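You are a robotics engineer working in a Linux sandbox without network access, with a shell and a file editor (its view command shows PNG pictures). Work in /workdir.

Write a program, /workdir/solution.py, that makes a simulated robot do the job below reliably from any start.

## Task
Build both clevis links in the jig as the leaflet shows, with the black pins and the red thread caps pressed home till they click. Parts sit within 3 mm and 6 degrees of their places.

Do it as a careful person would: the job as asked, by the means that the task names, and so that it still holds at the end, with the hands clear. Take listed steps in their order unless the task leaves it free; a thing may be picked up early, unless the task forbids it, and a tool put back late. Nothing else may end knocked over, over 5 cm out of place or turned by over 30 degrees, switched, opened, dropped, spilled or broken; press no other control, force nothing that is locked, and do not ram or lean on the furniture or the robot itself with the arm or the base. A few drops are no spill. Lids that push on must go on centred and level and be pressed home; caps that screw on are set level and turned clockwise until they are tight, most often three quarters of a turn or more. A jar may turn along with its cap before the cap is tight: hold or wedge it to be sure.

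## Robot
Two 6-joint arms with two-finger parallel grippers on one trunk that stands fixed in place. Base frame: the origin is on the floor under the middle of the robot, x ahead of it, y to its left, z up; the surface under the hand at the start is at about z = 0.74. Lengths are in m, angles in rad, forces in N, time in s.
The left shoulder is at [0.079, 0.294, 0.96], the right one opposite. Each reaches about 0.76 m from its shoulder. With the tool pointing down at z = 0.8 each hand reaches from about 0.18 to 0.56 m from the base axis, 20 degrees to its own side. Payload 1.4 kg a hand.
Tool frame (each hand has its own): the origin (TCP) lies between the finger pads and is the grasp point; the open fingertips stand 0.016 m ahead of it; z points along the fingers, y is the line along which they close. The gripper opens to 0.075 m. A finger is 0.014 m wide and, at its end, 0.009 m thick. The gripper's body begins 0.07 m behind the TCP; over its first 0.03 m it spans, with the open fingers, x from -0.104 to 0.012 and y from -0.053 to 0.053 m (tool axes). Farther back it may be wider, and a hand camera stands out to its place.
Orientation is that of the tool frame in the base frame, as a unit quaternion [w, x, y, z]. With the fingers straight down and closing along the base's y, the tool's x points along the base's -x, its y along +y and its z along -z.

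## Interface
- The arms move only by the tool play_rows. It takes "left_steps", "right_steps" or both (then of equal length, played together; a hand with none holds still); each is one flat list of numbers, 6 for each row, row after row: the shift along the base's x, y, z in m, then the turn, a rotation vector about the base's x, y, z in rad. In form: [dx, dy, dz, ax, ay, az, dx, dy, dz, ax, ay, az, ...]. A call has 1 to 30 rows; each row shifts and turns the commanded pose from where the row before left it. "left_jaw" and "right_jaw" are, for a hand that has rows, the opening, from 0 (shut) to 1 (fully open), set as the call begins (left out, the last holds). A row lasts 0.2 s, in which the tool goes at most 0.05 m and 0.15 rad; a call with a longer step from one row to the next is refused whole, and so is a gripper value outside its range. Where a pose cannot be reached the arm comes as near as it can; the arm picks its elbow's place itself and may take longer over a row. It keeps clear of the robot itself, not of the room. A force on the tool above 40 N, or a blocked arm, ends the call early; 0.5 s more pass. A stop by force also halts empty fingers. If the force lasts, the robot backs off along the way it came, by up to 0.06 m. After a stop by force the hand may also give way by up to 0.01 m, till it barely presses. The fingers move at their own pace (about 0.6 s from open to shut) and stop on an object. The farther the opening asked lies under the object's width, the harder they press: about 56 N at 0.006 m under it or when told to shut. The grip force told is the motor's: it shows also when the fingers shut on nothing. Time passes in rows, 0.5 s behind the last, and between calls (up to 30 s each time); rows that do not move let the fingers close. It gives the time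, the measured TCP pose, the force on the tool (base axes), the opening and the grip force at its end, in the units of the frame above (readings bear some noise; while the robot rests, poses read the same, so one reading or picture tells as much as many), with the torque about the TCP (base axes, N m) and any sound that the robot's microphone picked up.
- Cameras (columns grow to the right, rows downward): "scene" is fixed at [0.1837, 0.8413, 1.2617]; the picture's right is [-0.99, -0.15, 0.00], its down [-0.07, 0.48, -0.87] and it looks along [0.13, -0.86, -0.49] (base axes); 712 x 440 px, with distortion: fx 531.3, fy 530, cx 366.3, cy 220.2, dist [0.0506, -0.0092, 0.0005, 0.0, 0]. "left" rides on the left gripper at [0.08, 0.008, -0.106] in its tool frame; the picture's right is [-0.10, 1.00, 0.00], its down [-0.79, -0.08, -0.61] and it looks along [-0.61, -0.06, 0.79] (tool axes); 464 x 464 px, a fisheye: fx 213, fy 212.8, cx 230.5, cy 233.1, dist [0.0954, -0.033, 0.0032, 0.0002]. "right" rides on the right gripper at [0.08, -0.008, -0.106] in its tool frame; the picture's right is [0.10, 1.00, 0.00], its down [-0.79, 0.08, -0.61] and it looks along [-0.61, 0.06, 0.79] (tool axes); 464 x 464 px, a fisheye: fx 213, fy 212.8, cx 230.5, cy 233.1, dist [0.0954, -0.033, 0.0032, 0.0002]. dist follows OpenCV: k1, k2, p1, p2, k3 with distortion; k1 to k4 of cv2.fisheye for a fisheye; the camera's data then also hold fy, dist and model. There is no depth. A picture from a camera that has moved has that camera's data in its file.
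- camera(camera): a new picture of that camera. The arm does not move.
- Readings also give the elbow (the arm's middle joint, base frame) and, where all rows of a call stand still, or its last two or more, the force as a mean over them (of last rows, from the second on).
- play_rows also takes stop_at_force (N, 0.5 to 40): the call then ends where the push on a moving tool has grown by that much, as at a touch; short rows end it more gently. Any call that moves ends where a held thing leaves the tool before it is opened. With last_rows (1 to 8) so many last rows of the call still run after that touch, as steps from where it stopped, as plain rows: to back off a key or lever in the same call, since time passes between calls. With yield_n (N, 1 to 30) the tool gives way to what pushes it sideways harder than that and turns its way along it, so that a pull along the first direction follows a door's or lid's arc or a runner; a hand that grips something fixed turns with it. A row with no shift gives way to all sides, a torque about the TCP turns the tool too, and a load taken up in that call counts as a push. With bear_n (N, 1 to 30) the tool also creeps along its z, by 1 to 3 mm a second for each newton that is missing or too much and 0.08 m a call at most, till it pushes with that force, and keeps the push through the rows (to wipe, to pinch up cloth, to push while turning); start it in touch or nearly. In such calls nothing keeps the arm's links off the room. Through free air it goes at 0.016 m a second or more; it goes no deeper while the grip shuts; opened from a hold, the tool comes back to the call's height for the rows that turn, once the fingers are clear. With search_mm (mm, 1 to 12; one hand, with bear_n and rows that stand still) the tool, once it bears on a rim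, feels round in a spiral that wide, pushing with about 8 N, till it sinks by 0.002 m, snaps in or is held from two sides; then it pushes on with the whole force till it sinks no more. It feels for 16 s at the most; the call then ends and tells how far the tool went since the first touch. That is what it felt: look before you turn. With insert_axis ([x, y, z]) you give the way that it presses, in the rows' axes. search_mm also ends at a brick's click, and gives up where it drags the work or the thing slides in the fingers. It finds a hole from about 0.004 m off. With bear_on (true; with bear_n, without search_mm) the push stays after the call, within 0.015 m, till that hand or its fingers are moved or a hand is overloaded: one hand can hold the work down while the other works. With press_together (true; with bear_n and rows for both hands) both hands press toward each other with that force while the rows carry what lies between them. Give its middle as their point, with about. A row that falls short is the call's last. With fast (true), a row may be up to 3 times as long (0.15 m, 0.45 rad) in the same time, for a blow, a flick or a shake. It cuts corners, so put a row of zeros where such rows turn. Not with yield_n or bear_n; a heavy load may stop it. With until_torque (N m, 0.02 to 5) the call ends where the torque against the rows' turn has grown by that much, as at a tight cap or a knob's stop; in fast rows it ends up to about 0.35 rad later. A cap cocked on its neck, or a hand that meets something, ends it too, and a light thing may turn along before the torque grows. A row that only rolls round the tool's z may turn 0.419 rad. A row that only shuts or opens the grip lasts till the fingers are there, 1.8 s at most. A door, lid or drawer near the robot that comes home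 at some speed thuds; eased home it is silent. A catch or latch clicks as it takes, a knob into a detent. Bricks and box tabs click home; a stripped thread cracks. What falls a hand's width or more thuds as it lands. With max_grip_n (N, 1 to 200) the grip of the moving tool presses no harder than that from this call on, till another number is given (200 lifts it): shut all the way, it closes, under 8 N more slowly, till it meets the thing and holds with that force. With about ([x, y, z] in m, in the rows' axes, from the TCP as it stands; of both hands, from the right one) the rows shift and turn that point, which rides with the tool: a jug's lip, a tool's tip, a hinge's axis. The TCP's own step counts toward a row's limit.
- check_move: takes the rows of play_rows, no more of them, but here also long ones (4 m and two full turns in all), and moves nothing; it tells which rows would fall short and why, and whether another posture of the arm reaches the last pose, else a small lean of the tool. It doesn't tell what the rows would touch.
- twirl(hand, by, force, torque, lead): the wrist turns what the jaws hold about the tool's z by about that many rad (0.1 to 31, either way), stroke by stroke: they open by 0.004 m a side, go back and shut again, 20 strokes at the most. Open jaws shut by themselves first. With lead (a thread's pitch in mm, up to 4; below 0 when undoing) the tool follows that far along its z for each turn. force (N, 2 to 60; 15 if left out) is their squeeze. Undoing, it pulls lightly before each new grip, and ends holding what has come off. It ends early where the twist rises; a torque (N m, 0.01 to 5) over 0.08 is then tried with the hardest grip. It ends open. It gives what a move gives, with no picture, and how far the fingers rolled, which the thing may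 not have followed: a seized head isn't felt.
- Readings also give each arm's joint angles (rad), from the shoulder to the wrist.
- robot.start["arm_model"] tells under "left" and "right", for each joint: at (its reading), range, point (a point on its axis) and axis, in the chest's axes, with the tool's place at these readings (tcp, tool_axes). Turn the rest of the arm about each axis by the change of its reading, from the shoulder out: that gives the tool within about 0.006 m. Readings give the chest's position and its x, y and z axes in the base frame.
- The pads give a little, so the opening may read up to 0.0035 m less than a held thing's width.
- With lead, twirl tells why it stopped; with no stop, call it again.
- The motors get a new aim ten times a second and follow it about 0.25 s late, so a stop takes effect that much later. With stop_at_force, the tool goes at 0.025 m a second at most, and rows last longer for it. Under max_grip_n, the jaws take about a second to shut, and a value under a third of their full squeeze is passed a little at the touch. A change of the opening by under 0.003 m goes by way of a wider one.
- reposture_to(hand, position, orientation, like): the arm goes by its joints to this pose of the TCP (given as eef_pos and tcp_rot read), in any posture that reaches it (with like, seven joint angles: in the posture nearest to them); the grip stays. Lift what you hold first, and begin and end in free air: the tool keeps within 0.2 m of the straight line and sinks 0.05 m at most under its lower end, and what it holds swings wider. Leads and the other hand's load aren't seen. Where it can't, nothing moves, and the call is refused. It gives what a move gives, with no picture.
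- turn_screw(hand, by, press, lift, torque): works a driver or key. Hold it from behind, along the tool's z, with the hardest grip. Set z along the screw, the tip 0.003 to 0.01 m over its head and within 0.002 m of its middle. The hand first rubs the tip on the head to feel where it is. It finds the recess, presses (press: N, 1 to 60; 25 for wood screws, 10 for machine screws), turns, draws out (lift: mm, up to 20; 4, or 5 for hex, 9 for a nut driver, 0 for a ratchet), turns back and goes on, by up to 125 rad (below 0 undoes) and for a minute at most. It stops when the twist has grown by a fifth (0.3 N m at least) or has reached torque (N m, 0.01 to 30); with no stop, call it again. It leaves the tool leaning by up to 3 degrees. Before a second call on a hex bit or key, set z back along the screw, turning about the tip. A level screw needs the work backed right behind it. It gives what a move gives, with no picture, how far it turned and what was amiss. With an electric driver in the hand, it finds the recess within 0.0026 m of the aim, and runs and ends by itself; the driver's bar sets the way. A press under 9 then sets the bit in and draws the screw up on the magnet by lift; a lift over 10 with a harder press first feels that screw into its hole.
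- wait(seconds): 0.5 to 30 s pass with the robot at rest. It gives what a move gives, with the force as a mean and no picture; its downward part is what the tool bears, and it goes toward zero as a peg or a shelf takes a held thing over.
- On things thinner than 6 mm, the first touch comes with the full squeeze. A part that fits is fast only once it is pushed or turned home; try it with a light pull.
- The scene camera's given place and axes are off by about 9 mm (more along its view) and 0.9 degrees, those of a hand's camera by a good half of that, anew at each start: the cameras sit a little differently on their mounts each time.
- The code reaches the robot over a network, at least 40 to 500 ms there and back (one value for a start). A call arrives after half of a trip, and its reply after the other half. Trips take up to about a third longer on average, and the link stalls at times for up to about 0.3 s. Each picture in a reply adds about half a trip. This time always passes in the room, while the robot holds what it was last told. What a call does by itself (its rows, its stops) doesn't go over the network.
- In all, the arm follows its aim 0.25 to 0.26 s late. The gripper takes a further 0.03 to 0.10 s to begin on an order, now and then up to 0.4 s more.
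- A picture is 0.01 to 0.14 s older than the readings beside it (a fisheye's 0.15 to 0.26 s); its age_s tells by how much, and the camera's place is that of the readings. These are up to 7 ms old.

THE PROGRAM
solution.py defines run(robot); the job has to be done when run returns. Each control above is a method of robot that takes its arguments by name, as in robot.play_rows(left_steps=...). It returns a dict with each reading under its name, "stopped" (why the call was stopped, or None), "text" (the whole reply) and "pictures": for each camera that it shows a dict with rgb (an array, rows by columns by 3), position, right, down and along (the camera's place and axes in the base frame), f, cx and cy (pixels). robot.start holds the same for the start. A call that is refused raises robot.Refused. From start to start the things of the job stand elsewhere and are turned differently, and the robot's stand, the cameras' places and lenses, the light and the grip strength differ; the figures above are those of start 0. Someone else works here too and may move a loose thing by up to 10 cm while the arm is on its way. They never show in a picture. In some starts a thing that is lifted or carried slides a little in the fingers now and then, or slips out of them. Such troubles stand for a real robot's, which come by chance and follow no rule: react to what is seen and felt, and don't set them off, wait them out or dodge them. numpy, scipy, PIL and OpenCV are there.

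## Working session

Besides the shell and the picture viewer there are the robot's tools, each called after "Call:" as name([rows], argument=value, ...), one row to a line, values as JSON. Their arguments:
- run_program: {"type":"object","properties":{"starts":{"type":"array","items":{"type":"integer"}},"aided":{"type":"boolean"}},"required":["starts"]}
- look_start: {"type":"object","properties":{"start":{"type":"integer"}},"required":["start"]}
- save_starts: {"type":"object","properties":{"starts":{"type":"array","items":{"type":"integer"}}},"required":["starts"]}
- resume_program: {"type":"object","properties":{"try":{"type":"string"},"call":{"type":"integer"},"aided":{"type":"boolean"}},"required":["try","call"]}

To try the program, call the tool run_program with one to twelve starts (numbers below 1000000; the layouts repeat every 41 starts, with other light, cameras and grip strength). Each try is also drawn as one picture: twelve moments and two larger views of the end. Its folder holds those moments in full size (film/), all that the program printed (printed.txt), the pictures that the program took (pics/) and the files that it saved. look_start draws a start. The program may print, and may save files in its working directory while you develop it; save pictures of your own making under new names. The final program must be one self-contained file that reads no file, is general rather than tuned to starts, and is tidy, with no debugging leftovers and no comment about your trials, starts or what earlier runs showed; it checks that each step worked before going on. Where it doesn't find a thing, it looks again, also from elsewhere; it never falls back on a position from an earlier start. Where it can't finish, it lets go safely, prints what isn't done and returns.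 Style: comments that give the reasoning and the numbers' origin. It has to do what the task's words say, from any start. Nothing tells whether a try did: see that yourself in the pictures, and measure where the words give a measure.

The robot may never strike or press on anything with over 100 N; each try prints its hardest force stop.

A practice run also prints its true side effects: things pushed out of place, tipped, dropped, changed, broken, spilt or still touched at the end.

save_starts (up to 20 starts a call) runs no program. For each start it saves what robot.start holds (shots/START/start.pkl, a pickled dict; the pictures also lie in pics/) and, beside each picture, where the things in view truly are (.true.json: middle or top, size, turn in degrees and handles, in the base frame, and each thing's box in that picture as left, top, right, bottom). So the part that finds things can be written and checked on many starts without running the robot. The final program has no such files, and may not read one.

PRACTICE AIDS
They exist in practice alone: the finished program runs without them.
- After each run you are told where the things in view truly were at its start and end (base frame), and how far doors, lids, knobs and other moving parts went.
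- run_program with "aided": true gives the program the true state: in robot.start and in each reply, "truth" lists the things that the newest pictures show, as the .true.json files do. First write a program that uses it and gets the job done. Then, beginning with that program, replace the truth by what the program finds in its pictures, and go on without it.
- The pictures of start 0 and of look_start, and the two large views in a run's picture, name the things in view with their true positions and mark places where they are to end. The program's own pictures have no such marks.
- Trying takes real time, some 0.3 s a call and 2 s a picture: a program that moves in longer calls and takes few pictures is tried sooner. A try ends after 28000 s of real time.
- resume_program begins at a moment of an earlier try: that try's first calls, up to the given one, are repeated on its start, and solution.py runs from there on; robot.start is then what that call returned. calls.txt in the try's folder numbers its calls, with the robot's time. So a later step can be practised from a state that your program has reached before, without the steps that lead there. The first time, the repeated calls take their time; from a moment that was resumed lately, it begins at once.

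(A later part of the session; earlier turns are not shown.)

```bash
cd /workdir && cat src/70_skills.py src/75_fit.py
```

```text
# ---------------------------------------------------------------- picking a part up and putting it down

PAD = np.array([0, 0, 11 * MM])             # where the pads hold, in the tool frame


class Load:
    """A part in a hand; H is its pose in the tool frame."""

    def __init__(self, part, H, tool):
        self.shape, self.H, self.prior, self.match = part.shape, H, H, 0.0
        # The pads centre it and square it. How high it lay is known least well.
        level = tool[:3, :3].T @ np.c_[unit(np.cross(tool[:3, 1], UP)), tool[:3, 1], UP]
        self.cov = (spread((0.8, 0.3, 0.8), 0, H[:3, :3].T @ level)
                    + self.scatter(0, (1, 1.2, 1.5 if part.kind in NESTS else 1)))

    def scatter(self, shift, turn):
        """A covariance from deviations along the tool's axes."""
        G = inv(self.H)
        return spread(shift, turn, G[:3, :3], act(G, PAD))

    def refit(self, view, screens=()):
        """Measure how the part lies in the fingers; False if it should show but does not. Its distance from
        the camera hardly shows, so the fit starts from how it was gripped, unless it has clearly slid since."""
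        if SLAB.hides(view.T[:3, 3], act(view.tool, [PAD]), 8 * MM)[0]:
            return True
        found = fit(view, self.shape, view.tool @ self.prior, self.cov, screens, 500)
        say("held", fmt(step_between(self.H, inv(view.tool) @ found.T)), "m%.2f s%.2f l%d" % (found.match, found.support, found.length))  #dbg
        if found.match < max(self.match - 0.15, 0.6):
            slid = fit(view, self.shape, view.tool @ self.H, self.scatter((3, 0.5, 3), (3, 7, 3)), screens, 3000)
            say("SLID?", fmt(step_between(self.H, inv(view.tool) @ slid.T)), "m%.2f>%.2f s%.2f>%.2f" % (found.match, slid.match, found.support, slid.support))  #dbg
            if slid.match + slid.support > found.match + found.support + 0.25:
                found, self.prior = slid, inv(view.tool) @ slid.T
        if found.match > 0.45:
            self.H, self.match = inv(view.tool) @ found.T, found.match
        keep(view, self.shape, view.tool @ self.H, "held", screens)  #dbg
        return found.match > 0.45

    def shift(self, by):
        """Take the part to lie farther by this vector (tool axes) than the pictures had it."""
        self.H, self.prior = pose(by) @ self.H, pose(by) @ self.prior

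    def points(self):
        return act(self.H, np.vstack(self.shape.corners)[::3])


class Carrier:
    """One arm moving one part."""

    def __init__(self, station, move):
        self.station, self.world, self.move = station, station.world, move
        self.part, self.kind = move.part, move.part.kind
        self.arm = station.use(move.hand)
        self.load = self.picked_at = self.turn = None

    def opening(self, T):
        return self.move.width + spare(self.kind, T)

    def first_look(self, hover, opening):
        """A picture of the part along another line than from the pose hover, if it can be with the wrist as there."""
        station, middle, room = self.station, self.part.middle(), self.world.room(self.part)
        T, sights, dislike = station.lookouts(middle, np.vstack([hover[None, :3, :3], LOOKING]), opening, room)
        parallax = np.arccos(np.clip(sights @ unit(middle - act(hover, (0.08, 0, -0.106))), -1, 1)) / DEG
        turn = np.linalg.norm(T[:, :3, :3] - hover[:3, :3], axis=(1, 2))
        best = station.best_of(T, dislike + np.maximum(40 - parallax, 0) / 10 + turn, opening, room, [self.arm.hand])
        say("lookout", best and ypr(T[best[1]]), best and "parallax %.0f steep %.0f" % (parallax[best[1]], np.arccos(-sights[best[1], 2]) / DEG))  #dbg
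        self.arm.travel(T[best[1]] if best else self.arm.aloft(raised(hover, 0.05), 0), self.world.room(), opening)
        return self.arm.look()

    def approach(self):
        """Go up to the part; returns its pose as the hand sees it, or None if the plan no longer holds."""
        arm, world, move, part = self.arm, self.world, self.move, self.part
        opening, planned = self.opening(part.T), part.T
        first = self.first_look(part.T @ move.G @ HOVER, opening)
        world.notice([first], around(part.middle(), 0.06))
        keep(first, part.shape, part.T, "hover")  #dbg
        say("first", fmt(step_between(planned, part.T)), part.seen_in is first)  #dbg
        if part not in world.loose or part.seen_in is not first:
            return None
        T, room = part.T @ move.G, world.room(part)
        if not np.isfinite(pose_costs(world.calibration, room, arm.hand, raised(T, 3 * MM)[None], opening)[0]):
            return None
        arm.travel(raised(T @ HOVER, 0.02), world.room())
        arm.line(T @ HOVER, step=0.01)
        # Away from the jig the hand's height over the table is known to only some 1.6 mm, so the part's distance is
        # also taken from where the two lines of sight cross. The move between the pictures is good to 1.2 mm.
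        seen, cov = part.T, on_table(self.kind, part.T, 3, 2, lift=1.6)
        around_it = [(shape, at, 0) for shape, at in world.things(part)[1:]]
        for view in (first, arm.look()):
            found = fit(view, part.shape, seen, cov, around_it, 800)
            keep(view, part.shape, found.T, "hover")  #dbg
            say("hover", fmt(step_between(part.T, found.T)), "m%.2f s%.2f l%d" % (found.match, found.support, found.length))  #dbg
            if found.match > 0.5:
                seen, cov = found.T, found.cov + spread(1.2, 0.3)
            elif view is not first and found.length > 40 and not SLAB.hides(view.T[:3, 3], part.middle()[None], 0.02)[0]:
                return None         # it has been moved meanwhile
        return seen

    def pick(self, seen):
        arm, move, part = self.arm, self.move, self.part
        T = seen @ move.G
        arm.line(T @ pose((0, 0, -0.028)), raised(T @ pose((0, 0, -0.015)), 5 * MM), step=0.011)
        # The pads give about a millimetre. A cap that reads wider has been caught together with the rack's ribs.
        widest = move.width + (0 if self.kind == "cap" else 2 * MM)
        for higher in (0, 2.5 * MM):
            if higher:
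                arm.grip(self.opening(seen))
            if not arm.settle(raised(T, higher), (1.5, 1.5, 1)):
                raise Trouble(f"the fingers do not get down to the {self.kind}")
            # Shutting, the pads move the part only along their own y and square it to themselves.
            missed = untwist(inv(arm.pose()) @ T) * (1, 0, 1, 0, 1, 0)
            arm.grip(0)
            say("width", arm.width / MM, move.width / MM, fmt(missed))  #dbg
            if arm.width < widest:
                break
        if not move.width - 4 * MM < arm.width < widest:
            raise Trouble(f"the fingers did not get the {self.kind}")
        self.load, self.picked_at = Load(part, twist(missed) @ inv(move.G), T), arm.pose()
        self.world.loose.remove(part)
        self.station.handled.add(self.kind)
        free = pose(part.way_out) @ arm.pose()
        arm.line(free, raised(free, 0.022), step=0.005 if part.way_out.any() else 0.012)
        if not self.load.refit(arm.look()):
            raise Trouble(f"the {self.kind} does not lie in the fingers as it should")

    def holding(self):
        return self.load is not None and self.arm.width > 5 * MM

    def tool_for(self, T, shift=(0, 0, 0)):
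        """The tool's pose that puts the part at T, shifted by so many mm in that frame."""
        return T @ pose(np.multiply(shift, MM)) @ self.turn @ inv(self.load.H)

    def cost_of(self, place, room):
        """The cost of bringing the part there as it is held now, and the best turn of it."""
        grips = Grips([(inv(self.load.H), self.move.width, 0)])
        cost, turn = grip_costs(self.world.calibration, room, self.arm.hand, self.kind, place.way, grips, False)
        return cost[0], turn[0] if np.isfinite(cost[0]) else self.move.turn

    def carry(self, place):
        """Take the part to the start of its way in."""
        room = self.world.room()
        self.turn = TURNS[self.kind][self.cost_of(place, room)[1]]
        self.arm.travel(self.tool_for(place.way[0]), room, load=self.load.points())

    def let_go(self):
        self.part.T, self.load = self.arm.pose() @ self.load.H, None
        self.arm.grip(self.opening(self.part.T))
        self.arm.line(raised(self.arm.pose(), 0.02), step=0.01)

    def set_down(self, tool, T):
        """Lower the part until it rests at T, and leave it there; tool is the tool's pose for that."""
        self.arm.line(raised(tool, 4 * MM), step=0.008, learn=0.5)
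        self.arm.line(raised(tool, -3.5 * MM), step=0.003, learn=0)
        self.arm.relax()
        self.let_go()
        self.part.T, self.part.way_out = T, np.zeros(3)
        self.world.loose.append(self.part)

    def put_down(self, place):
        self.carry(place)
        self.load.refit(self.arm.look())
        self.set_down(self.tool_for(place.way[-1]), place.way[-1] @ self.turn)

    def put_back(self):
        """Lay the part where it came from, or on a free spot if it came out of its seat."""
        room = self.world.room()
        if self.part.way_out.any():
            self.put_down(min(stopovers(self.world, room, self.kind), key=lambda place: self.cost_of(place, room)[0]))
        else:
            self.arm.travel(raised(self.picked_at, 0.02), room, load=self.load.points())
            self.set_down(self.picked_at, self.part.T)

    def withdraw(self):
        """Open the empty fingers and draw them up."""
        arm, self.load = self.arm, None
        arm.grip(max(arm.width + 0.004, self.opening(self.part.T)))
        arm.line(raised(arm.pose(), 0.025), step=0.012)


# ---------------------------------------------------------------- fitting a part to its seat
# A fork goes in along its -x, all other parts along their -z. Sizes are in mm.

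# How far a part is from its seat when its leading end meets the peg, the rails, the hole or the stud.
MOUTH = {"blue": 9.3, "green": 9.3, "bush": 9.4, "fork": 46.0, "pin": 29.7, "cap": 20.0}
# Where its other end lies, on which the shut fingers can push, and the forces (N) to try in turn.
# About 5 N make a pin or a cap click; more than 12 N sideways would bend the wrist too far.
PUSHING = {"blue": (4.5, (6,)), "green": (4.5, (6,)), "bush": (5.5, (6,)), "fork": (57.5, (2,)),
           "pin": (21.2, (6, 12, 20)), "cap": (10.9, (5, 8, 11))}
CLICKING = ("pin", "cap")
# Where a round part can be stood on something firm and flat beside its mouth, from its seat, and how high
# over the plate that is: the bar where the saddle carries it, the fork's back, and the plate itself.
FOOTHOLDS = {"bush": ((-22, 0, 9.4), SADDLE + 9), "pin": ((16, 0, 29.7), 2 * FORK_HEIGHT), "cap": ((3.7, 0, 27), 0)}
# Aims for getting in, along the line of sight and across it; the arm's own aim scatters by some 0.7 mm.
AIMS = ((0, 0), (0, 0), (-1, 0), (1, 0), (0, 0), (0, 0.9), (0, -0.9), (-2, 0), (2, 0), (0, 0))
FINGER_END = 6.0        # the thickness of a finger where it pushes sideways


def bases_of(seat):
    """The seats of the parts that this one goes into or onto, the one that it meets first coming last."""
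    kind, nest, end = seat
    bar, fork = (nest, nest, 0), ("fork", nest, end)
    return {"bush": [bar], "pin": [bar, fork], "cap": [fork]}.get(kind, [])


class Fitter(Carrier):
    """One arm bringing one part to its seat; target is that seat's pose as the last picture had it."""

    def __init__(self, station, move):
        super().__init__(station, move)
        self.seat, self.out = move.goal.seat, np.eye(3)[0 if self.kind == "fork" else 2]
        self.jig = self.target = None
        self.left_at = MOUTH[self.kind]         # how far from its seat it may be once it is let go

    # ---- looking

    def sight(self, view, learn=False):
        """Measure the part and its seat in the same picture, so that the arm's errors cancel."""
        world = self.world
        if self.load and not self.holding():
            raise Trouble(f"the {self.kind} has slipped out")

        def screens(jig, without=None):
            own = view.tool @ self.load.H if self.load else self.part.T
            return ([(part.shape, jig @ part.T, 1.5 * MM) for seat, part in world.seated.items() if seat != without]
                    + [(self.part.shape, own, 1.5 * MM)] * (without != self.seat))

        found = sight_jig(world.calibration, view, screens(world.calibration.jig()), learn)
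        say("jig m%.2f l%d" % (found.match, found.length), fmt(step_between(world.calibration.jig(), found.T)), np.sqrt(np.diag(found.cov)[:3]) / MM)  #dbg
        self.jig = world.calibration.jig() if view.jig is None else view.jig
        keep(view, JIG, self.jig, "jig", screens(self.jig))  #dbg
        if self.load:
            self.load.refit(view, screens(self.jig, self.seat))
        self.target = self.jig @ seat_pose(*self.seat)
        for base in bases_of(self.seat):
            # On its pegs a bar can turn by 3 degrees. A fork slides between its rails until it is pinned.
            part, slides = world.seated[base], self.kind == "pin" and self.load is not None
            play = spread((0.3, 0.3, 0.2), (0.2, 0.2, 1.6)) if base[0] in NESTS else spread(
                (2 if slides else 0.4, 0.9, 0.2), (0.2, 0.2, 2))
            found = fit(view, part.shape, self.jig @ seat_pose(*base), play, screens(self.jig, base), 1000)
            say("base m%.2f l%d" % (found.match, found.length), fmt(untwist(inv(self.jig @ seat_pose(*base)) @ found.T)), base[0])  #dbg
            keep(view, part.shape, found.T, "base", screens(self.jig, base))  #dbg
            if found.match > 0.5 and found.length > 80:
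                part.T = inv(self.jig) @ found.T
            self.target = self.seat_on(base)

    def seat_on(self, base):
        """The seat's pose as it lies on that seated part."""
        return self.jig @ self.world.seated[base].T @ inv(seat_pose(*base)) @ seat_pose(*self.seat)

    def offset(self):
        """Where the held part is, in mm from its seat."""
        return (inv(self.target) @ self.arm.pose() @ self.load.H)[:3, 3] / MM

    def inspect(self, view):
        """How far out of its seat the part that was let go lies; None if it does not lie on its way in."""
        self.sight(view)
        free = spread((3, 1, 0.4), (1, 0.5, 1.5)) if self.kind == "fork" else spread((0.5, 0.5, 2.5), 1.5)
        others = [(part.shape, raised(self.jig @ part.T, -2 * MM), 0) for part in self.world.seated.values()]
        fits = [fit(view, self.part.shape, self.target @ pose(self.out * far * MM), free, others, 600)
                for far in np.arange(0, self.left_at + 3, 8)]
        found = max(fits, key=lambda found: found.match + found.support)
        say("SEATED m%.2f s%.2f l%d" % (found.match, found.support, found.length), fmt(untwist(inv(self.target) @ found.T)), np.array([f.match + f.support for f in fits]))  #dbg
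        keep(view, self.part.shape, found.T, "seated", others)  #dbg
        if found.match > 0.55:
            self.part.T = found.T
            return (inv(self.target) @ found.T)[:3, 3] @ self.out / MM

    def clicked(self):
        """The catch snaps as it takes, and pops if it is pulled out again."""
        return self.kind in CLICKING and self.station.sounds[-1:] in (["snap"], ["click"])

    # ---- with the part in the fingers

    def line_up(self, shift, tolerance):
        """Bring the part to its seat, shifted so, till a picture shows it there within the tolerances."""
        for _ in range(4):
            self.arm.line(self.tool_for(self.target, shift), step=0.006, learn=0.5, shake=True)
            self.sight(self.arm.look())
            say("line_up", self.offset() - shift, fmt(step_between(self.tool_for(self.target, shift), self.arm.pose()))[3:])  #dbg
            if np.linalg.norm((self.offset() - shift) / tolerance) < 1:
                break

    def advance(self, shift):
        """Move slowly where the part may touch: the soft arm pushes with under 1 N for each mm held back."""
        self.arm.line(self.tool_for(self.target, shift), step=0.0025, learn=0)
        say("advance", np.array(shift), self.offset(), self.station.sounds)  #dbg
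        return self.offset()

    def press(self, tool, point, forces):
        """Press toward the seat with growing force, until a click."""
        for force in forces:
            if not self.clicked():
                self.arm.press(tool, -self.target[:3, :3] @ self.out * force, point)
                say("press", force, fmt(step_between(tool, self.arm.pose())), self.station.sounds)  #dbg
        self.arm.relax()

    def go_in(self, aim):
        """From just before the mouth, feel whether the part goes in at aim; returns how far it got."""
        mouth = MOUTH[self.kind]
        at = self.advance(aim - (6 if self.kind == "pin" else 8) * UP)
        if self.kind == "pin" and at[2] < mouth - 2.5:
            # Once it is in the fork's upper ear, the pin draws the fork into line with the bush.
            self.target = self.seat_on(bases_of(self.seat)[0])
            self.advance(aim - 6 * UP)
        if self.kind in CLICKING and at[2] < mouth - 2.5:
            at = self.advance(aim - 16 * UP)
        return at

    def line_of_sight(self):
        """From the camera to the held part, in the tool's axes."""
        return unit(self.load.H[:3, 3] - self.world.calibration.mount(self.arm.hand)[:3, 3])

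    def gauge(self):
        """A picture tells the held part's place well but for its distance from the camera. Stood on
        something, it has a known height, and that gives the distance."""
        shift, level = FOOTHOLDS[self.kind]
        rest = self.tool_for(self.target, shift)
        self.arm.line(raised(rest, 4 * MM), step=0.006, learn=0)
        self.arm.line(raised(rest, -4.5 * MM), step=0.003, learn=0)
        self.sight(self.arm.look())
        tool, ray = inv(self.jig) @ self.arm.pose(), self.line_of_sight()
        gap = act(tool @ self.load.H, np.vstack(self.part.shape.corners))[:, 2].min() - level * MM
        # The gap is measured to 0.45 mm, the distance was known to 2 mm: (0.45 / 2) ** 2 = 0.05.
        dip = -tool[2, :3] @ ray
        self.load.shift(ray * gap * dip / (dip ** 2 + 0.05))
        say("GAUGE gap %.1f dip %.2f" % (gap / MM, dip), fmt(step_between(rest, self.arm.pose()))[:3])  #dbg
        self.arm.line(raised(self.arm.pose(), 4.5 * MM), step=0.004, learn=0)

    def enter(self):
        """Get the part's leading end onto the pegs or the stud, or into the hole; the chamfers catch it
        from about a millimetre off."""
        mouth = MOUTH[self.kind]
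        for count, (along, across) in enumerate(AIMS):
            if count in (0, 4) and self.kind in FOOTHOLDS:
                self.gauge()
            ray = unit(self.target[:3, :3].T @ self.arm.pose()[:3, :3] @ self.line_of_sight() * (1, 1, 0))
            aim = along * ray + across * np.cross(ray, UP) + mouth * UP
            self.line_up(aim + 3.5 * UP, (0.8, 0.8, 2.5))
            at = self.go_in(aim)
            if at[2] < mouth - (10 if self.kind in CLICKING else 3):
                return
            say("BLOCKED", at, ray)  #dbg
            self.advance(at * (1, 1, 0) + (mouth + 4) * UP)
        raise Trouble(f"the {self.kind} does not go in")

    def drop_in(self):
        """A bar or a bush: the fingertips meet the work first, and it falls the last bit."""
        self.enter()
        self.press(self.tool_for(self.target), self.load.H[:3, 3], (2,))

    def snap_in(self):
        self.enter()
        for _ in range(3):
            if self.offset()[2] > 5 and not self.clicked():
                self.advance((0, 0, max(2, self.offset()[2] - 12)))
        self.press(self.tool_for(self.target), self.load.H[:3, 3], (5, 8, 11))

    def lay_in(self):
        """A fork is set on the plate with just its round nose between the rails, which then guide it. Held, it
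        would jam on the bar as the wrist bends, so it is let go before that and pushed the rest of the way."""
        self.line_up((43, 0, 3.5), (2, 1.3, 2))
        self.advance((43, 0, 0))
        if self.move.width < 0.05:      # else a finger is in front of its nose
            self.advance((28, 0, 0))
        self.left_at = self.offset()[0]
        self.advance((self.left_at, 0, -2))
        self.arm.relax()

    def fit_in(self):
        self.carry(self.move.place)
        self.sight(self.arm.look(), learn=True)
        self.station.sounds.clear()
        {"fork": self.lay_in, "pin": self.snap_in, "cap": self.snap_in}.get(self.kind, self.drop_in)()
        self.let_go()

    def back_out(self):
        """Draw the held part out the way it went in."""
        far = MOUTH[self.kind] + 4 - self.offset() @ self.out
        self.arm.line(pose(self.target[:3, :3] @ self.out * max(far, 0) * MM) @ self.arm.pose(), step=0.005, learn=0)

    # ---- with the part let go

    def pushing_grips(self):
        """Poses of the tool in the seat's frame, its shut fingers on the seated part's end, with their point
        of touch and lean. Parts that lie level are pushed with the outside of a finger, the others with the tips."""
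        end, outward = self.out * PUSHING[self.kind][0] * MM, self.target[:3, :3] @ self.out
        level = abs(outward[2]) < 0.5
        yaws = heading(outward) + np.array([90, -90]) * DEG if level else np.arange(-120, 121, 15) * DEG
        for yaw, tilt in product(yaws, (-30, -25, -18, -10, 0, 10, 20)):
            R = tool_axes(yaw, tilt * DEG)
            x, z = near_tip(tilt, 7 * level)
            touch = np.array([x, -np.sign(R[:, 1] @ outward) * FINGER_END * level, z]) * MM
            yield inv(self.target) @ pose(act(self.target, end) - R @ touch, R), touch, abs(tilt)

    def push(self):
        """Push the part home with shut fingers."""
        G, touch, lean = (np.array(column) for column in zip(*self.pushing_grips()))
        opening = {"bush": 0.011, "fork": 0, "cap": 0}.get(self.kind, 0.005)
        back, near = (pose(self.out * far * MM) for far in (self.left_at + 6, 6))
        ways = np.stack([self.target @ back @ G, self.target @ near @ G], 1)
        # Where loose parts leave no room at all, they have to be brushed aside.
        best = (self.station.best_of(ways, lean / 20, opening, self.world.room())
                or self.station.best_of(ways, lean / 20, opening, Room(self.world.fixed(), self.world.walls)))
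        if not best:
            raise Trouble(f"no hand gets behind the {self.kind}")
        self.arm, G, touch = self.station.use(best[0]), G[best[1]], touch[best[1]]
        say("PUSH", best[0], ypr(self.target @ G), self.left_at)  #dbg
        room = Room(self.world.things() + [(self.part.shape, self.part.T)], self.world.walls)
        self.arm.travel(raised(self.target @ back @ G, 0.018 * (opening == 0)), room, opening)
        self.sight(self.arm.look())
        self.arm.line(self.target @ back @ G, step=0.006, learn=0.5, shake=True)
        self.arm.settle(self.target @ back @ G, (2, 2, 1.5))
        self.arm.line(self.target @ G, step=0.004, learn=0)
        self.press(self.target @ G, touch, PUSHING[self.kind][1])
        keep(self.arm.look(), self.part.shape, self.target, "pushed")  #dbg
        clear = self.target @ pose(self.out * 0.008) @ inv(self.target) @ self.arm.pose()
        self.arm.line(clear, raised(clear, 0.02), step=0.008, learn=0)

    def is_home(self):
        """Pins and caps are home when they have clicked; the others when a picture shows them there."""
        if self.kind in CLICKING:
            return self.clicked()
        far = self.inspect(self.arm.look())
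        return far is not None and far < 1.8

    def finish(self):
        """See the part home. If that fails, it counts as loose again."""
        world, part = self.world, self.part
        home = self.kind != "fork" and self.is_home()
        for _ in range(2):
            if not home:
                self.push()
                home = self.is_home()
        far = None
        for yaw in (0, 1, -1):
            view = not home and far is None and self.station.view_of(self.target[:3, 3], yaw)
            if view:
                self.arm, far = self.station.arms[view.hand], self.inspect(view)
                home = far is not None and far < 2.2 and self.kind not in CLICKING
        if home:
            say("HOME", self.seat)  #dbg
            part.T = seat_pose(*self.seat)
            world.seated[self.seat] = part
        elif far is None:
            self.station.find_again(part, self.target[:3, 3])
        else:
            say("STUCK", self.seat, far)  #dbg
            part.way_out = self.target[:3, :3] @ self.out * max(MOUTH[self.kind] + 2 - far, 1) * MM
            part.failures += 1
            world.loose.append(part)
```

```bash
cd /workdir && cat src/45_arm.py src/65_look.py src/80_job.py
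```

```text
# ---------------------------------------------------------------- moving an arm

FULL_OPENING = 0.075
# A joint only moves once its command leads it by about so much (rad): friction over stiffness.
DEAD_BAND = np.array([4, 7, 8, 8, 5, 4]) * 1e-3
STIFFNESS = np.array([80, 80, 80, 10, 10, 10.0])        # N m per rad, from the forces read under a known lead
# Shaking the joints, ever less, leaves them in the middle of that band and halves the miss to 0.6 mm.
# The wrist is shaken against the shoulder and the elbow, so that the fingertips hardly move.
SHAKE = np.outer(np.r_[np.linspace(2.2, 0.7, 8) * np.tile((1, -1), 4), 0], DEAD_BAND * (1, 1, 1, -1, 1, 1))
NO_LOAD = np.zeros((0, 3))


class Trouble(Exception):
    """A step did not go as it should."""


class Arm:
    """One arm. Poses given to it and told by it are true ones, as far as the calibration knows."""

    def __init__(self, robot, hand, calibration, sounds):
        self.robot, self.hand, self.calibration, self.sounds = robot, hand, calibration, sounds
        self.note(robot.start)
        self.aim = self.read                # the commanded pose, kept in step with the robot's
        self.droop = np.zeros(6)            # how far the joints come to rest from their command
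        self.table_colour = self.seen = None

    def note(self, reply):
        w, x, y, z = reply[self.hand + "_tcp_rot"]
        self.read = pose(reply[self.hand + "_eef_pos"], Rotation.from_quat([x, y, z, w]).as_matrix())
        self.q = inverse(self.hand, self.read)[0]
        self.width = reply[self.hand + "_gripper_width"]

    def listen(self, reply):
        self.sounds += re.findall("snap|click|pop", str(reply.get("heard", "")))

    def pose(self):
        return self.calibration.tool(self.hand, self.q)

    def joints(self, T):
        return self.calibration.joints(self.hand, T)[0]

    def reaches(self, T):
        return self.calibration.joints(self.hand, T)[1] > 0.02

    def play(self, commands, jaw=None):
        """Send one row for each commanded pose, or more where a step is too long for one."""
        rows, aim, how = [], self.aim, {}
        for T in commands:
            step = step_between(aim, T)
            count = int(max(np.linalg.norm(step[:3]) / 0.049, np.linalg.norm(step[3:]) / 0.148)) + 1
            for left in range(count, 0, -1):
                # The robot keeps four decimals of a row, so the aim is tracked with just those.
                rows.append((step_between(aim, T) / left).round(4))
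                aim = stepped(aim, rows[-1])
        if jaw is not None:
            how[self.hand + "_jaw"] = float(np.clip(jaw / FULL_OPENING, 0, 1))
        for i in range(0, len(rows), 30):
            try:
                reply = self.robot.play_rows(**{self.hand + "_steps": np.ravel(rows[i:i + 30]).tolist()}, **how)
            except self.robot.Refused as refusal:
                raise Trouble(f"a move was refused: {refusal}") from refusal
            self.note(reply)
            self.listen(reply)
            if reply["stopped"]:
                self.aim = self.read
                raise Trouble(f"the {self.hand} arm was stopped: {reply['stopped']}")
            if "out of reach" in reply["text"]:
                # The robot went on from as near as it got. A few millimetres are made up by the moves that follow.
                self.aim = self.command(self.q)
                if i + 30 < len(rows) or np.linalg.norm(self.aim[:3, 3] - aim[:3, 3]) > 0.015:
                    raise Trouble(f"the {self.hand} arm fell short of a pose")
                return
        self.aim = aim

    def command(self, q):
        return forward(self.hand, np.clip(q + self.droop, JOINT_LOW + 0.005, JOINT_HIGH - 0.005))

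    def follow(self, path, jaw=None, learn=0.25, shake=False):
        """Go through these joint readings, leading each joint by its friction. The share `learn` of what
        is missed at the end counts as droop from then on; it has to be 0 if something is touched."""
        path = np.vstack([self.q, path])
        lead, commands = np.zeros(6), []
        for a, b in zip(path, path[1:]):
            lead = np.clip(0.6 * DEAD_BAND * (b - a) / 0.003 + lead, -0.6 * DEAD_BAND, 0.6 * DEAD_BAND)
            commands.append(self.command(b + lead))
        commands += [self.command(path[-1] + by) for by in SHAKE if shake]
        # A picture is a quarter of a second old; the still row lets the arm come to rest before one.
        self.play(commands + commands[-1:], jaw)
        self.droop += learn * np.clip(path[-1] - self.q, -0.02, 0.02)

    def straight(self, A, B, step):
        """Joint readings along the straight line from pose A to pose B."""
        move = step_between(A, B)
        count = int(max(np.linalg.norm(move[:3]) / step, np.linalg.norm(move[3:]) / 0.14)) + 1
        return list(self.joints(np.array([stepped(A, move * (i + 1) / count) for i in range(count)])))

    def line(self, *poses, step=0.03, **how):
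        poses = (self.pose(),) + poses
        self.follow([q for A, B in zip(poses, poses[1:]) for q in self.straight(A, B, step)], **how)

    def settle(self, T, tolerance):
        """Come to rest at T within these tolerances (mm); tells whether that worked. The fingertips may touch
        the table there, so the joints are shaken a little above it and the last bit is gone slowly."""
        for slack in (1, 1.4, 2, 3):
            self.line(raised(T, 5 * MM), step=0.008, learn=0.5 * (slack == 1), shake=True)
            self.line(T, step=0.0025, learn=0.5)
            miss = step_between(self.pose(), T)[:3] / MM
            say("settle", miss)  #dbg
            if np.linalg.norm(miss / tolerance) < slack:
                return True
        return False

    def lead(self, q, force, point):
        """How far the commands have to lead the joints for a point on the tool to push with this force."""
        at = act(forward(self.hand, q + 1e-4 * np.eye(7, 6, -1)), [point])[:, 0]
        return (at[1:] - at[0]) @ force * 1e4 / STIFFNESS

    def press(self, T, force, point, rows=4):
        """Head for T and build up a push there. Leading each joint by its own share keeps the soft wrist
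        from bending aside, as it would if the tool were only told to go deeper."""
        start, q = self.q, self.joints(T)
        self.follow(np.linspace(start, q + self.lead(q, force, point), rows + 1)[1:], learn=0)

    def relax(self):
        self.play([self.command(self.q)] * 2)

    def grip(self, opening):
        self.play([self.aim] * 2, opening)

    def aloft(self, T, height):
        """T raised to a height, and drawn toward the shoulder where it would be out of reach."""
        inward = unit((shoulder(self.hand) - T[:3, 3]) * (1, 1, 0))
        options = pose(np.outer(np.arange(12) * 0.01, inward)) @ raised(T, max(0, height - T[2, 3]))
        return options[np.argmax(self.reaches(options))]

    def swing(self, A, B, pull):
        """Poses from A to B by way of the joints, so that the wrist never winds up. The tool stays
        as high as on the straight line, and is drawn toward the shoulder by pull halfway."""
        t = np.linspace(0, 1, 61)[:, None]
        poses = self.calibration.tool(self.hand, self.joints(A) * (1 - t) + self.joints(B) * t)
        poses[:, 2, 3] = np.maximum(poses[:, 2, 3], np.linspace(A[2, 3], B[2, 3], len(t)))
        poses[:, :2, 3] += pull * np.sin(np.pi * t) * unit(shoulder(self.hand)[:2] - poses[:, :2, 3])
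        return poses

    def travel(self, T, room, jaw=None, load=NO_LOAD):
        """Go to T over everything on the table, as low as 12 mm to spare allow: a load that slips falls less far."""
        here, opening, best = self.pose(), max(self.width, jaw or 0), (-np.inf, None)
        for height in (0.80, 0.82, 0.84, 0.87, 0.90, 0.94, 0.98):
            for pull in (0, 0.05, -0.04, 0.1):
                poses = self.swing(self.aloft(here, height), self.aloft(T, height), pull)
                q, slack = self.calibration.joints(self.hand, poses)
                gap = min(room.travel_gap(self.hand, poses, q, opening, load).min(), 12 * MM)
                if gap > best[0] + MM and (slack[1:] > -0.1).all():
                    best = gap, poses
            if best[0] > 11 * MM:
                break
        poses = best[1]
        if poses is None:
            raise Trouble(f"the {self.hand} arm finds no way")
        steps = np.array([step_between(P, Q) for P, Q in zip(poses, poses[1:])])
        rows = np.r_[0, np.maximum(np.linalg.norm(steps[:, :3], axis=1) / 0.043,
                                   np.linalg.norm(steps[:, 3:], axis=1) / 0.132).cumsum()]
        marks = np.linspace(0, rows[-1], int(rows[-1]) + 2)[1:]
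        path = list(np.array([np.interp(marks, rows, joint) for joint in self.joints(poses).T]).T)
        # The arm cuts corners, so it is given a row to catch up at each.
        if poses[0, 2, 3] > here[2, 3] + MM:
            path = self.straight(here, poses[0], 0.03) + [self.joints(poses[0])] + path
        if poses[-1, 2, 3] > T[2, 3] + MM:
            path += path[-1:] + self.straight(poses[-1], T, 0.025)
        self.follow(path, jaw)

    def look(self):
        reply = self.robot.camera(camera=self.hand)
        self.listen(reply)
        self.seen = view = View(reply["pictures"][self.hand])
        view.hand, view.q, view.width = self.hand, self.q, self.width
        if self.table_colour is not None:
            view.balance(self.table_colour)
        place_view(self.calibration, view)
        return view


# ---------------------------------------------------------------- looking for things with either hand

SEARCH_POINTS = np.array([(x, y, TABLE) for y in (-0.38, -0.22, -0.07, 0.07, 0.22, 0.38) for x in (0.15, 0.3, 0.46, 0.62)])
# Axes of the tool for looking, and where in them the camera has a free view past the fingers.
LOOKING = np.array([tool_axes(yaw * DEG, tilt * DEG) for yaw in range(-105, 106, 15) for tilt in range(-20, 51, 10)])
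SIGHTS = np.array([far * unit((-np.tan(ahead * DEG), aside, 1))
                   for far in (0.175, 0.2, 0.23) for ahead in (-7, 6, 18, 28) for aside in (-0.5, 0, 0.5)])


class Station:
    """Both arms, and what they have seen and heard."""

    def __init__(self, robot):
        self.calibration, self.sounds, self.world = Calibration(), [], None
        self.handled = set()                # the kinds of which one has been in a hand
        self.arms = {hand: Arm(robot, hand, self.calibration, self.sounds) for hand in HANDS}
        # The hand that starts farther from the middle is the first to make room.
        self.active = max(HANDS, key=lambda hand: abs(self.arms[hand].read[1, 3]))

    def room(self):
        if self.world:
            return self.world.room()
        # Until the table has been seen, the hands keep high over it and away from its far end and sides.
        walls = np.zeros(MAP_SIZE, np.float32)
        walls[470:] = walls[:, :200] = walls[:, -200:] = 2
        return Room([(Shape().piece(box((100, 700), (-600, 600), (740, 800))), np.eye(4))], walls)

    def park(self):
        self.arms[self.active].travel(own_side(self.active, *PARKING), self.room())

    def use(self, hand):
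        """The hands cannot come within 0.2 m of each other, so one waits aside while the other works."""
        if self.active != hand:
            self.park()
        self.active = hand
        return self.arms[hand]

    def best_of(self, T, dislike, opening, room, hands=HANDS):
        """The hand and the index of the best of these ways (rows of tool poses); None if none can be had."""
        if not len(T):
            return None
        costs = {hand: dislike + 0.8 * (hand != self.active) + pose_costs(
            self.calibration, room, hand, T.reshape(-1, 4, 4), opening).reshape(len(T), -1).max(1) for hand in hands}
        hand = min(hands, key=lambda hand: costs[hand].min())
        return (hand, costs[hand].argmin()) if np.isfinite(costs[hand].min()) else None

    def survey(self, shift):
        views = []
        for hand in sorted(HANDS, key=lambda hand: hand == self.active):
            arm, own = self.use(hand), []
            for *place, opening in SURVEY:
                arm.travel(pose(shift) @ own_side(hand, *place), self.room(), opening)
                own.append(arm.look())
            if arm.table_colour is None:
                arm.table_colour = table_colour(own)
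                for view in own:
                    view.balance(arm.table_colour)
            views += own
        return views

    def look_round(self):
        """Find the jig, calibrate the arms on it and note the loose parts."""
        views = []
        for shift in ((0, 0, 0), (0.02, 0, 0.04)):
            views += self.survey(shift)
            self.calibration.forget()
            if calibrate(self.calibration, views):
                self.world = World(self.calibration, views)
                self.world.notice(views)
                say("found", [part.kind for part in self.world.loose])  #dbg
                return
        raise Trouble("the jig was not found")

    def lookouts(self, point, axes, opening, room):
        """Tool poses with these axes from which the camera sees a point: the poses, their lines of sight,
        and how little they are liked."""
        R, own = np.repeat(axes, len(SIGHTS), 0), np.tile(SIGHTS, (len(axes), 1))
        sights = (R @ own[..., None])[..., 0]
        T = pose(point - sights - R @ (0.08, 0, -0.106), R)
        tips = fingers(T, opening)[:, :16]
        clear = ((room.gap(room.wide, tips) > 0.015) & (tips[..., 2].min(1) > TABLE + 0.05)
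                 & ~SLAB.hides(point, point - sights, 0.014))
        behind = room.gap(room.near, point - sights[:, None] * np.linspace(0.1, 0.5, 12)[:, None]) < 0
        flat = np.maximum(np.arccos(-unit(sights)[:, 2]) / DEG - 35, 0)
        dislike = 3 * behind + 0.04 * flat + 10 * np.linalg.norm(own, axis=1) + 4 * np.abs(own[:, 1])
        return T[clear], unit(sights[clear]), dislike[clear]

    def view_of(self, point, yaw):
        """A picture of a spot from 0.2 m off, about along yaw; None if no hand gets there."""
        room = self.room()
        T, sights, dislike = self.lookouts(point, LOOKING, 0.02, room)
        # The spot is wanted in the open middle of the picture, 25 degrees from straight down.
        wish = rot(2, yaw) @ (0.42, 0, -0.91)
        dislike += 3 * np.linalg.norm(sights - wish, axis=1) + 2 * np.linalg.norm(T[:, :3, :3] @ (-0.35, 0, 0.94) - sights, axis=1)
        best = self.best_of(T, dislike, 0.02, room)
        if best:
            arm = self.use(best[0])
            arm.travel(T[best[1]], room, 0.02)
            return arm.look()

    def search(self, kind, spots):
        """Look at these (point, yaw) in turn, until one more part of this kind is known."""
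        count = len(self.world.parts(kind))
        for point, yaw in spots:
            view = self.view_of(np.r_[point[:2], TABLE], yaw)
            if view:
                self.world.notice([view], around(point, 0.15), kind if kind in self.handled else None)
                say("search", kind, np.array(point), view.hand, [part.kind for part in self.world.loose])  #dbg
            if len(self.world.parts(kind)) > count:
                return True
            count = len(self.world.parts(kind))
        return False

    def find_again(self, part, point):
        """Forget where a part was thought to lie, and look for it round a point."""
        world = self.world
        world.loose = [other for other in world.loose if other is not part]
        known = world.parts(part.kind)
        under_slab = [(np.array([0.15, point[1], TABLE]), 0)] * int(point[0] < 0.28)
        if not self.search(part.kind, [(point, 0)] + under_slab + [(point, 1), (point, -1)]):
            world.hints[part.kind].append((9, point))
        for other in world.parts(part.kind):
            if other not in known:
                other.failures = part.failures + 1

    def search_table(self, kind, yaw):
        """Look for a missing part: first at the likely spots, then all over the table."""
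        hints = [point for _, point in sorted(self.world.hints[kind], key=lambda hint: -hint[0])[:4]]
        self.world.hints[kind] = []
        if kind == "cap" and self.world.rack is not None:
            hints.append(self.world.rack[:3, 3])
        # The grid is gone through from the side of the best hint, so that the hands change over only once.
        side = 1 if hints and hints[0][1] > 0 else -1
        return self.search(kind, [(point, yaw) for point in hints + list(SEARCH_POINTS[::-side])])


# ---------------------------------------------------------------- the whole job

ORDER = ("blue", "green", "bush", "fork", "pin", "cap")         # the leaflet's steps
NAMES = {"blue": "bar", "green": "bar", "bush": "bush", "fork": "fork", "pin": "lock pin", "cap": "thread cap"}


def seats_of(kind):
    return [(kind, kind, 0)] if kind in NESTS else [(kind, nest, end) for nest in NESTS for end in (1, -1)]


def step_before(seat):
    kind, nest, end = seat
    return None if kind in NESTS else (nest, nest, 0) if kind == "bush" else (ORDER[ORDER.index(kind) - 1], nest, end)


def persist(action, *arguments):
    """An arm that was stopped has backed off by itself, so what it was doing is worth trying again."""
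    for last in (False, False, True):
        try:
            return action(*arguments)
        except Trouble as trouble:
            say("TROUBLE again", trouble)  #dbg
            if last:
                raise


class Job:
    def __init__(self, robot):
        self.station, self.fitter = Station(robot), None

    def clear_hand(self):
        """Leave the fingers empty and clear; tells whether they still had the part, which is then laid down."""
        fitter = self.fitter
        fitter.arm.relax()
        if not fitter.holding():
            fitter.withdraw()
            return False
        if fitter.target is not None:
            fitter.back_out()
            fitter.target = None
        fitter.put_back()
        return True

    def make(self, move):
        """Make one move of one part, and tidy up if it goes wrong."""
        station, part = self.station, move.part
        self.fitter = fitter = persist(Fitter, station, move)
        try:
            seen = fitter.approach()
            if seen is None:
                say("REPLAN")  #dbg
                part.failures += 0.5
                if part.seen_in is not fitter.arm.seen:
                    station.find_again(part, part.middle())
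                return
            fitter.pick(seen)
            if not move.place.seat:
                fitter.put_down(move.place)
                return
            fitter.fit_in()
        except Trouble as trouble:
            say("TROUBLE", trouble)  #dbg
            where, carried = fitter.arm.pose()[:3, 3], part not in station.world.loose
            if persist(self.clear_hand) or fitter.target is None:
                persist(station.find_again, part, part.middle() if part in station.world.loose or not carried else where)
                return
        persist(fitter.finish)

    def plan(self, kind, seats):
        """The next move for these seats. A pin that has fallen onto one of the parts is taken away first,
        and so is any neighbour that leaves the fingers no room."""
        world, active = self.station.world, self.station.active
        parts = world.parts(kind)

        def aside(others):
            moves = (Planner(world, other.kind).choose([other], seats_of(other.kind)[:1], active, aside=True)
                     for other in others if other.failures < 4)
            return next(filter(None, moves), None)

        fallen = [pin for pin in world.beside(parts, 0.014) if pin.kind == "pin" and not is_upright("pin", pin.T)]
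        return aside(fallen) or Planner(world, kind).choose(parts, seats, active) or aside(world.beside(parts, 0.05))

    def fill(self, kind):
        """Seat all parts of one kind."""
        station, world, yaws = self.station, self.station.world, [-0.3, 0.9, -1.1]
        for _ in range(5 * len(seats_of(kind)) + 8):
            seats = [seat for seat in seats_of(kind)
                     if seat not in world.seated and step_before(seat) in (None, *world.seated)]
            if not seats or not yaws:
                return
            move = self.plan(kind, seats)
            if move:
                say("MOVE", move.goal.seat, move.hand, "cost %.1f w%.0f" % (move.cost, move.width / MM), move.part.T[:3, 3], ypr(move.part.T @ move.G), "direct" if move.place.seat else "via %s" % move.place.way[-1][:3, 3])  #dbg
                self.make(move)
                continue
            say("NO MOVE", kind, seats, [part.T[:3] for part in world.parts(kind)])  #dbg
            # Parts for which there is no move may have been seen wrongly.
            doubtful = [part for part in world.parts(kind) if part.failures < 3]
            for part in doubtful:
                persist(station.find_again, part, part.middle())
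            if not doubtful and not persist(station.search_table, kind, yaws[0]):
                yaws.pop(0)

    def build(self):
        persist(self.station.look_round)
        # What could not be found or reached at first may be had once the table is emptier.
        for kind in ORDER * 2:
            try:
                self.fill(kind)
            except Trouble as trouble:
                print(f"Trouble with a {NAMES[kind]}: {trouble}")

    def leave(self):
        """Let go of whatever is still held, and take the working hand out of the way."""
        if self.fitter and self.fitter.load:
            persist(self.clear_hand)
        persist(self.station.park)

    def undone(self):
        seated = self.station.world.seated if self.station.world else {}
        return [seat for kind in ORDER for seat in seats_of(kind) if seat not in seated]
```

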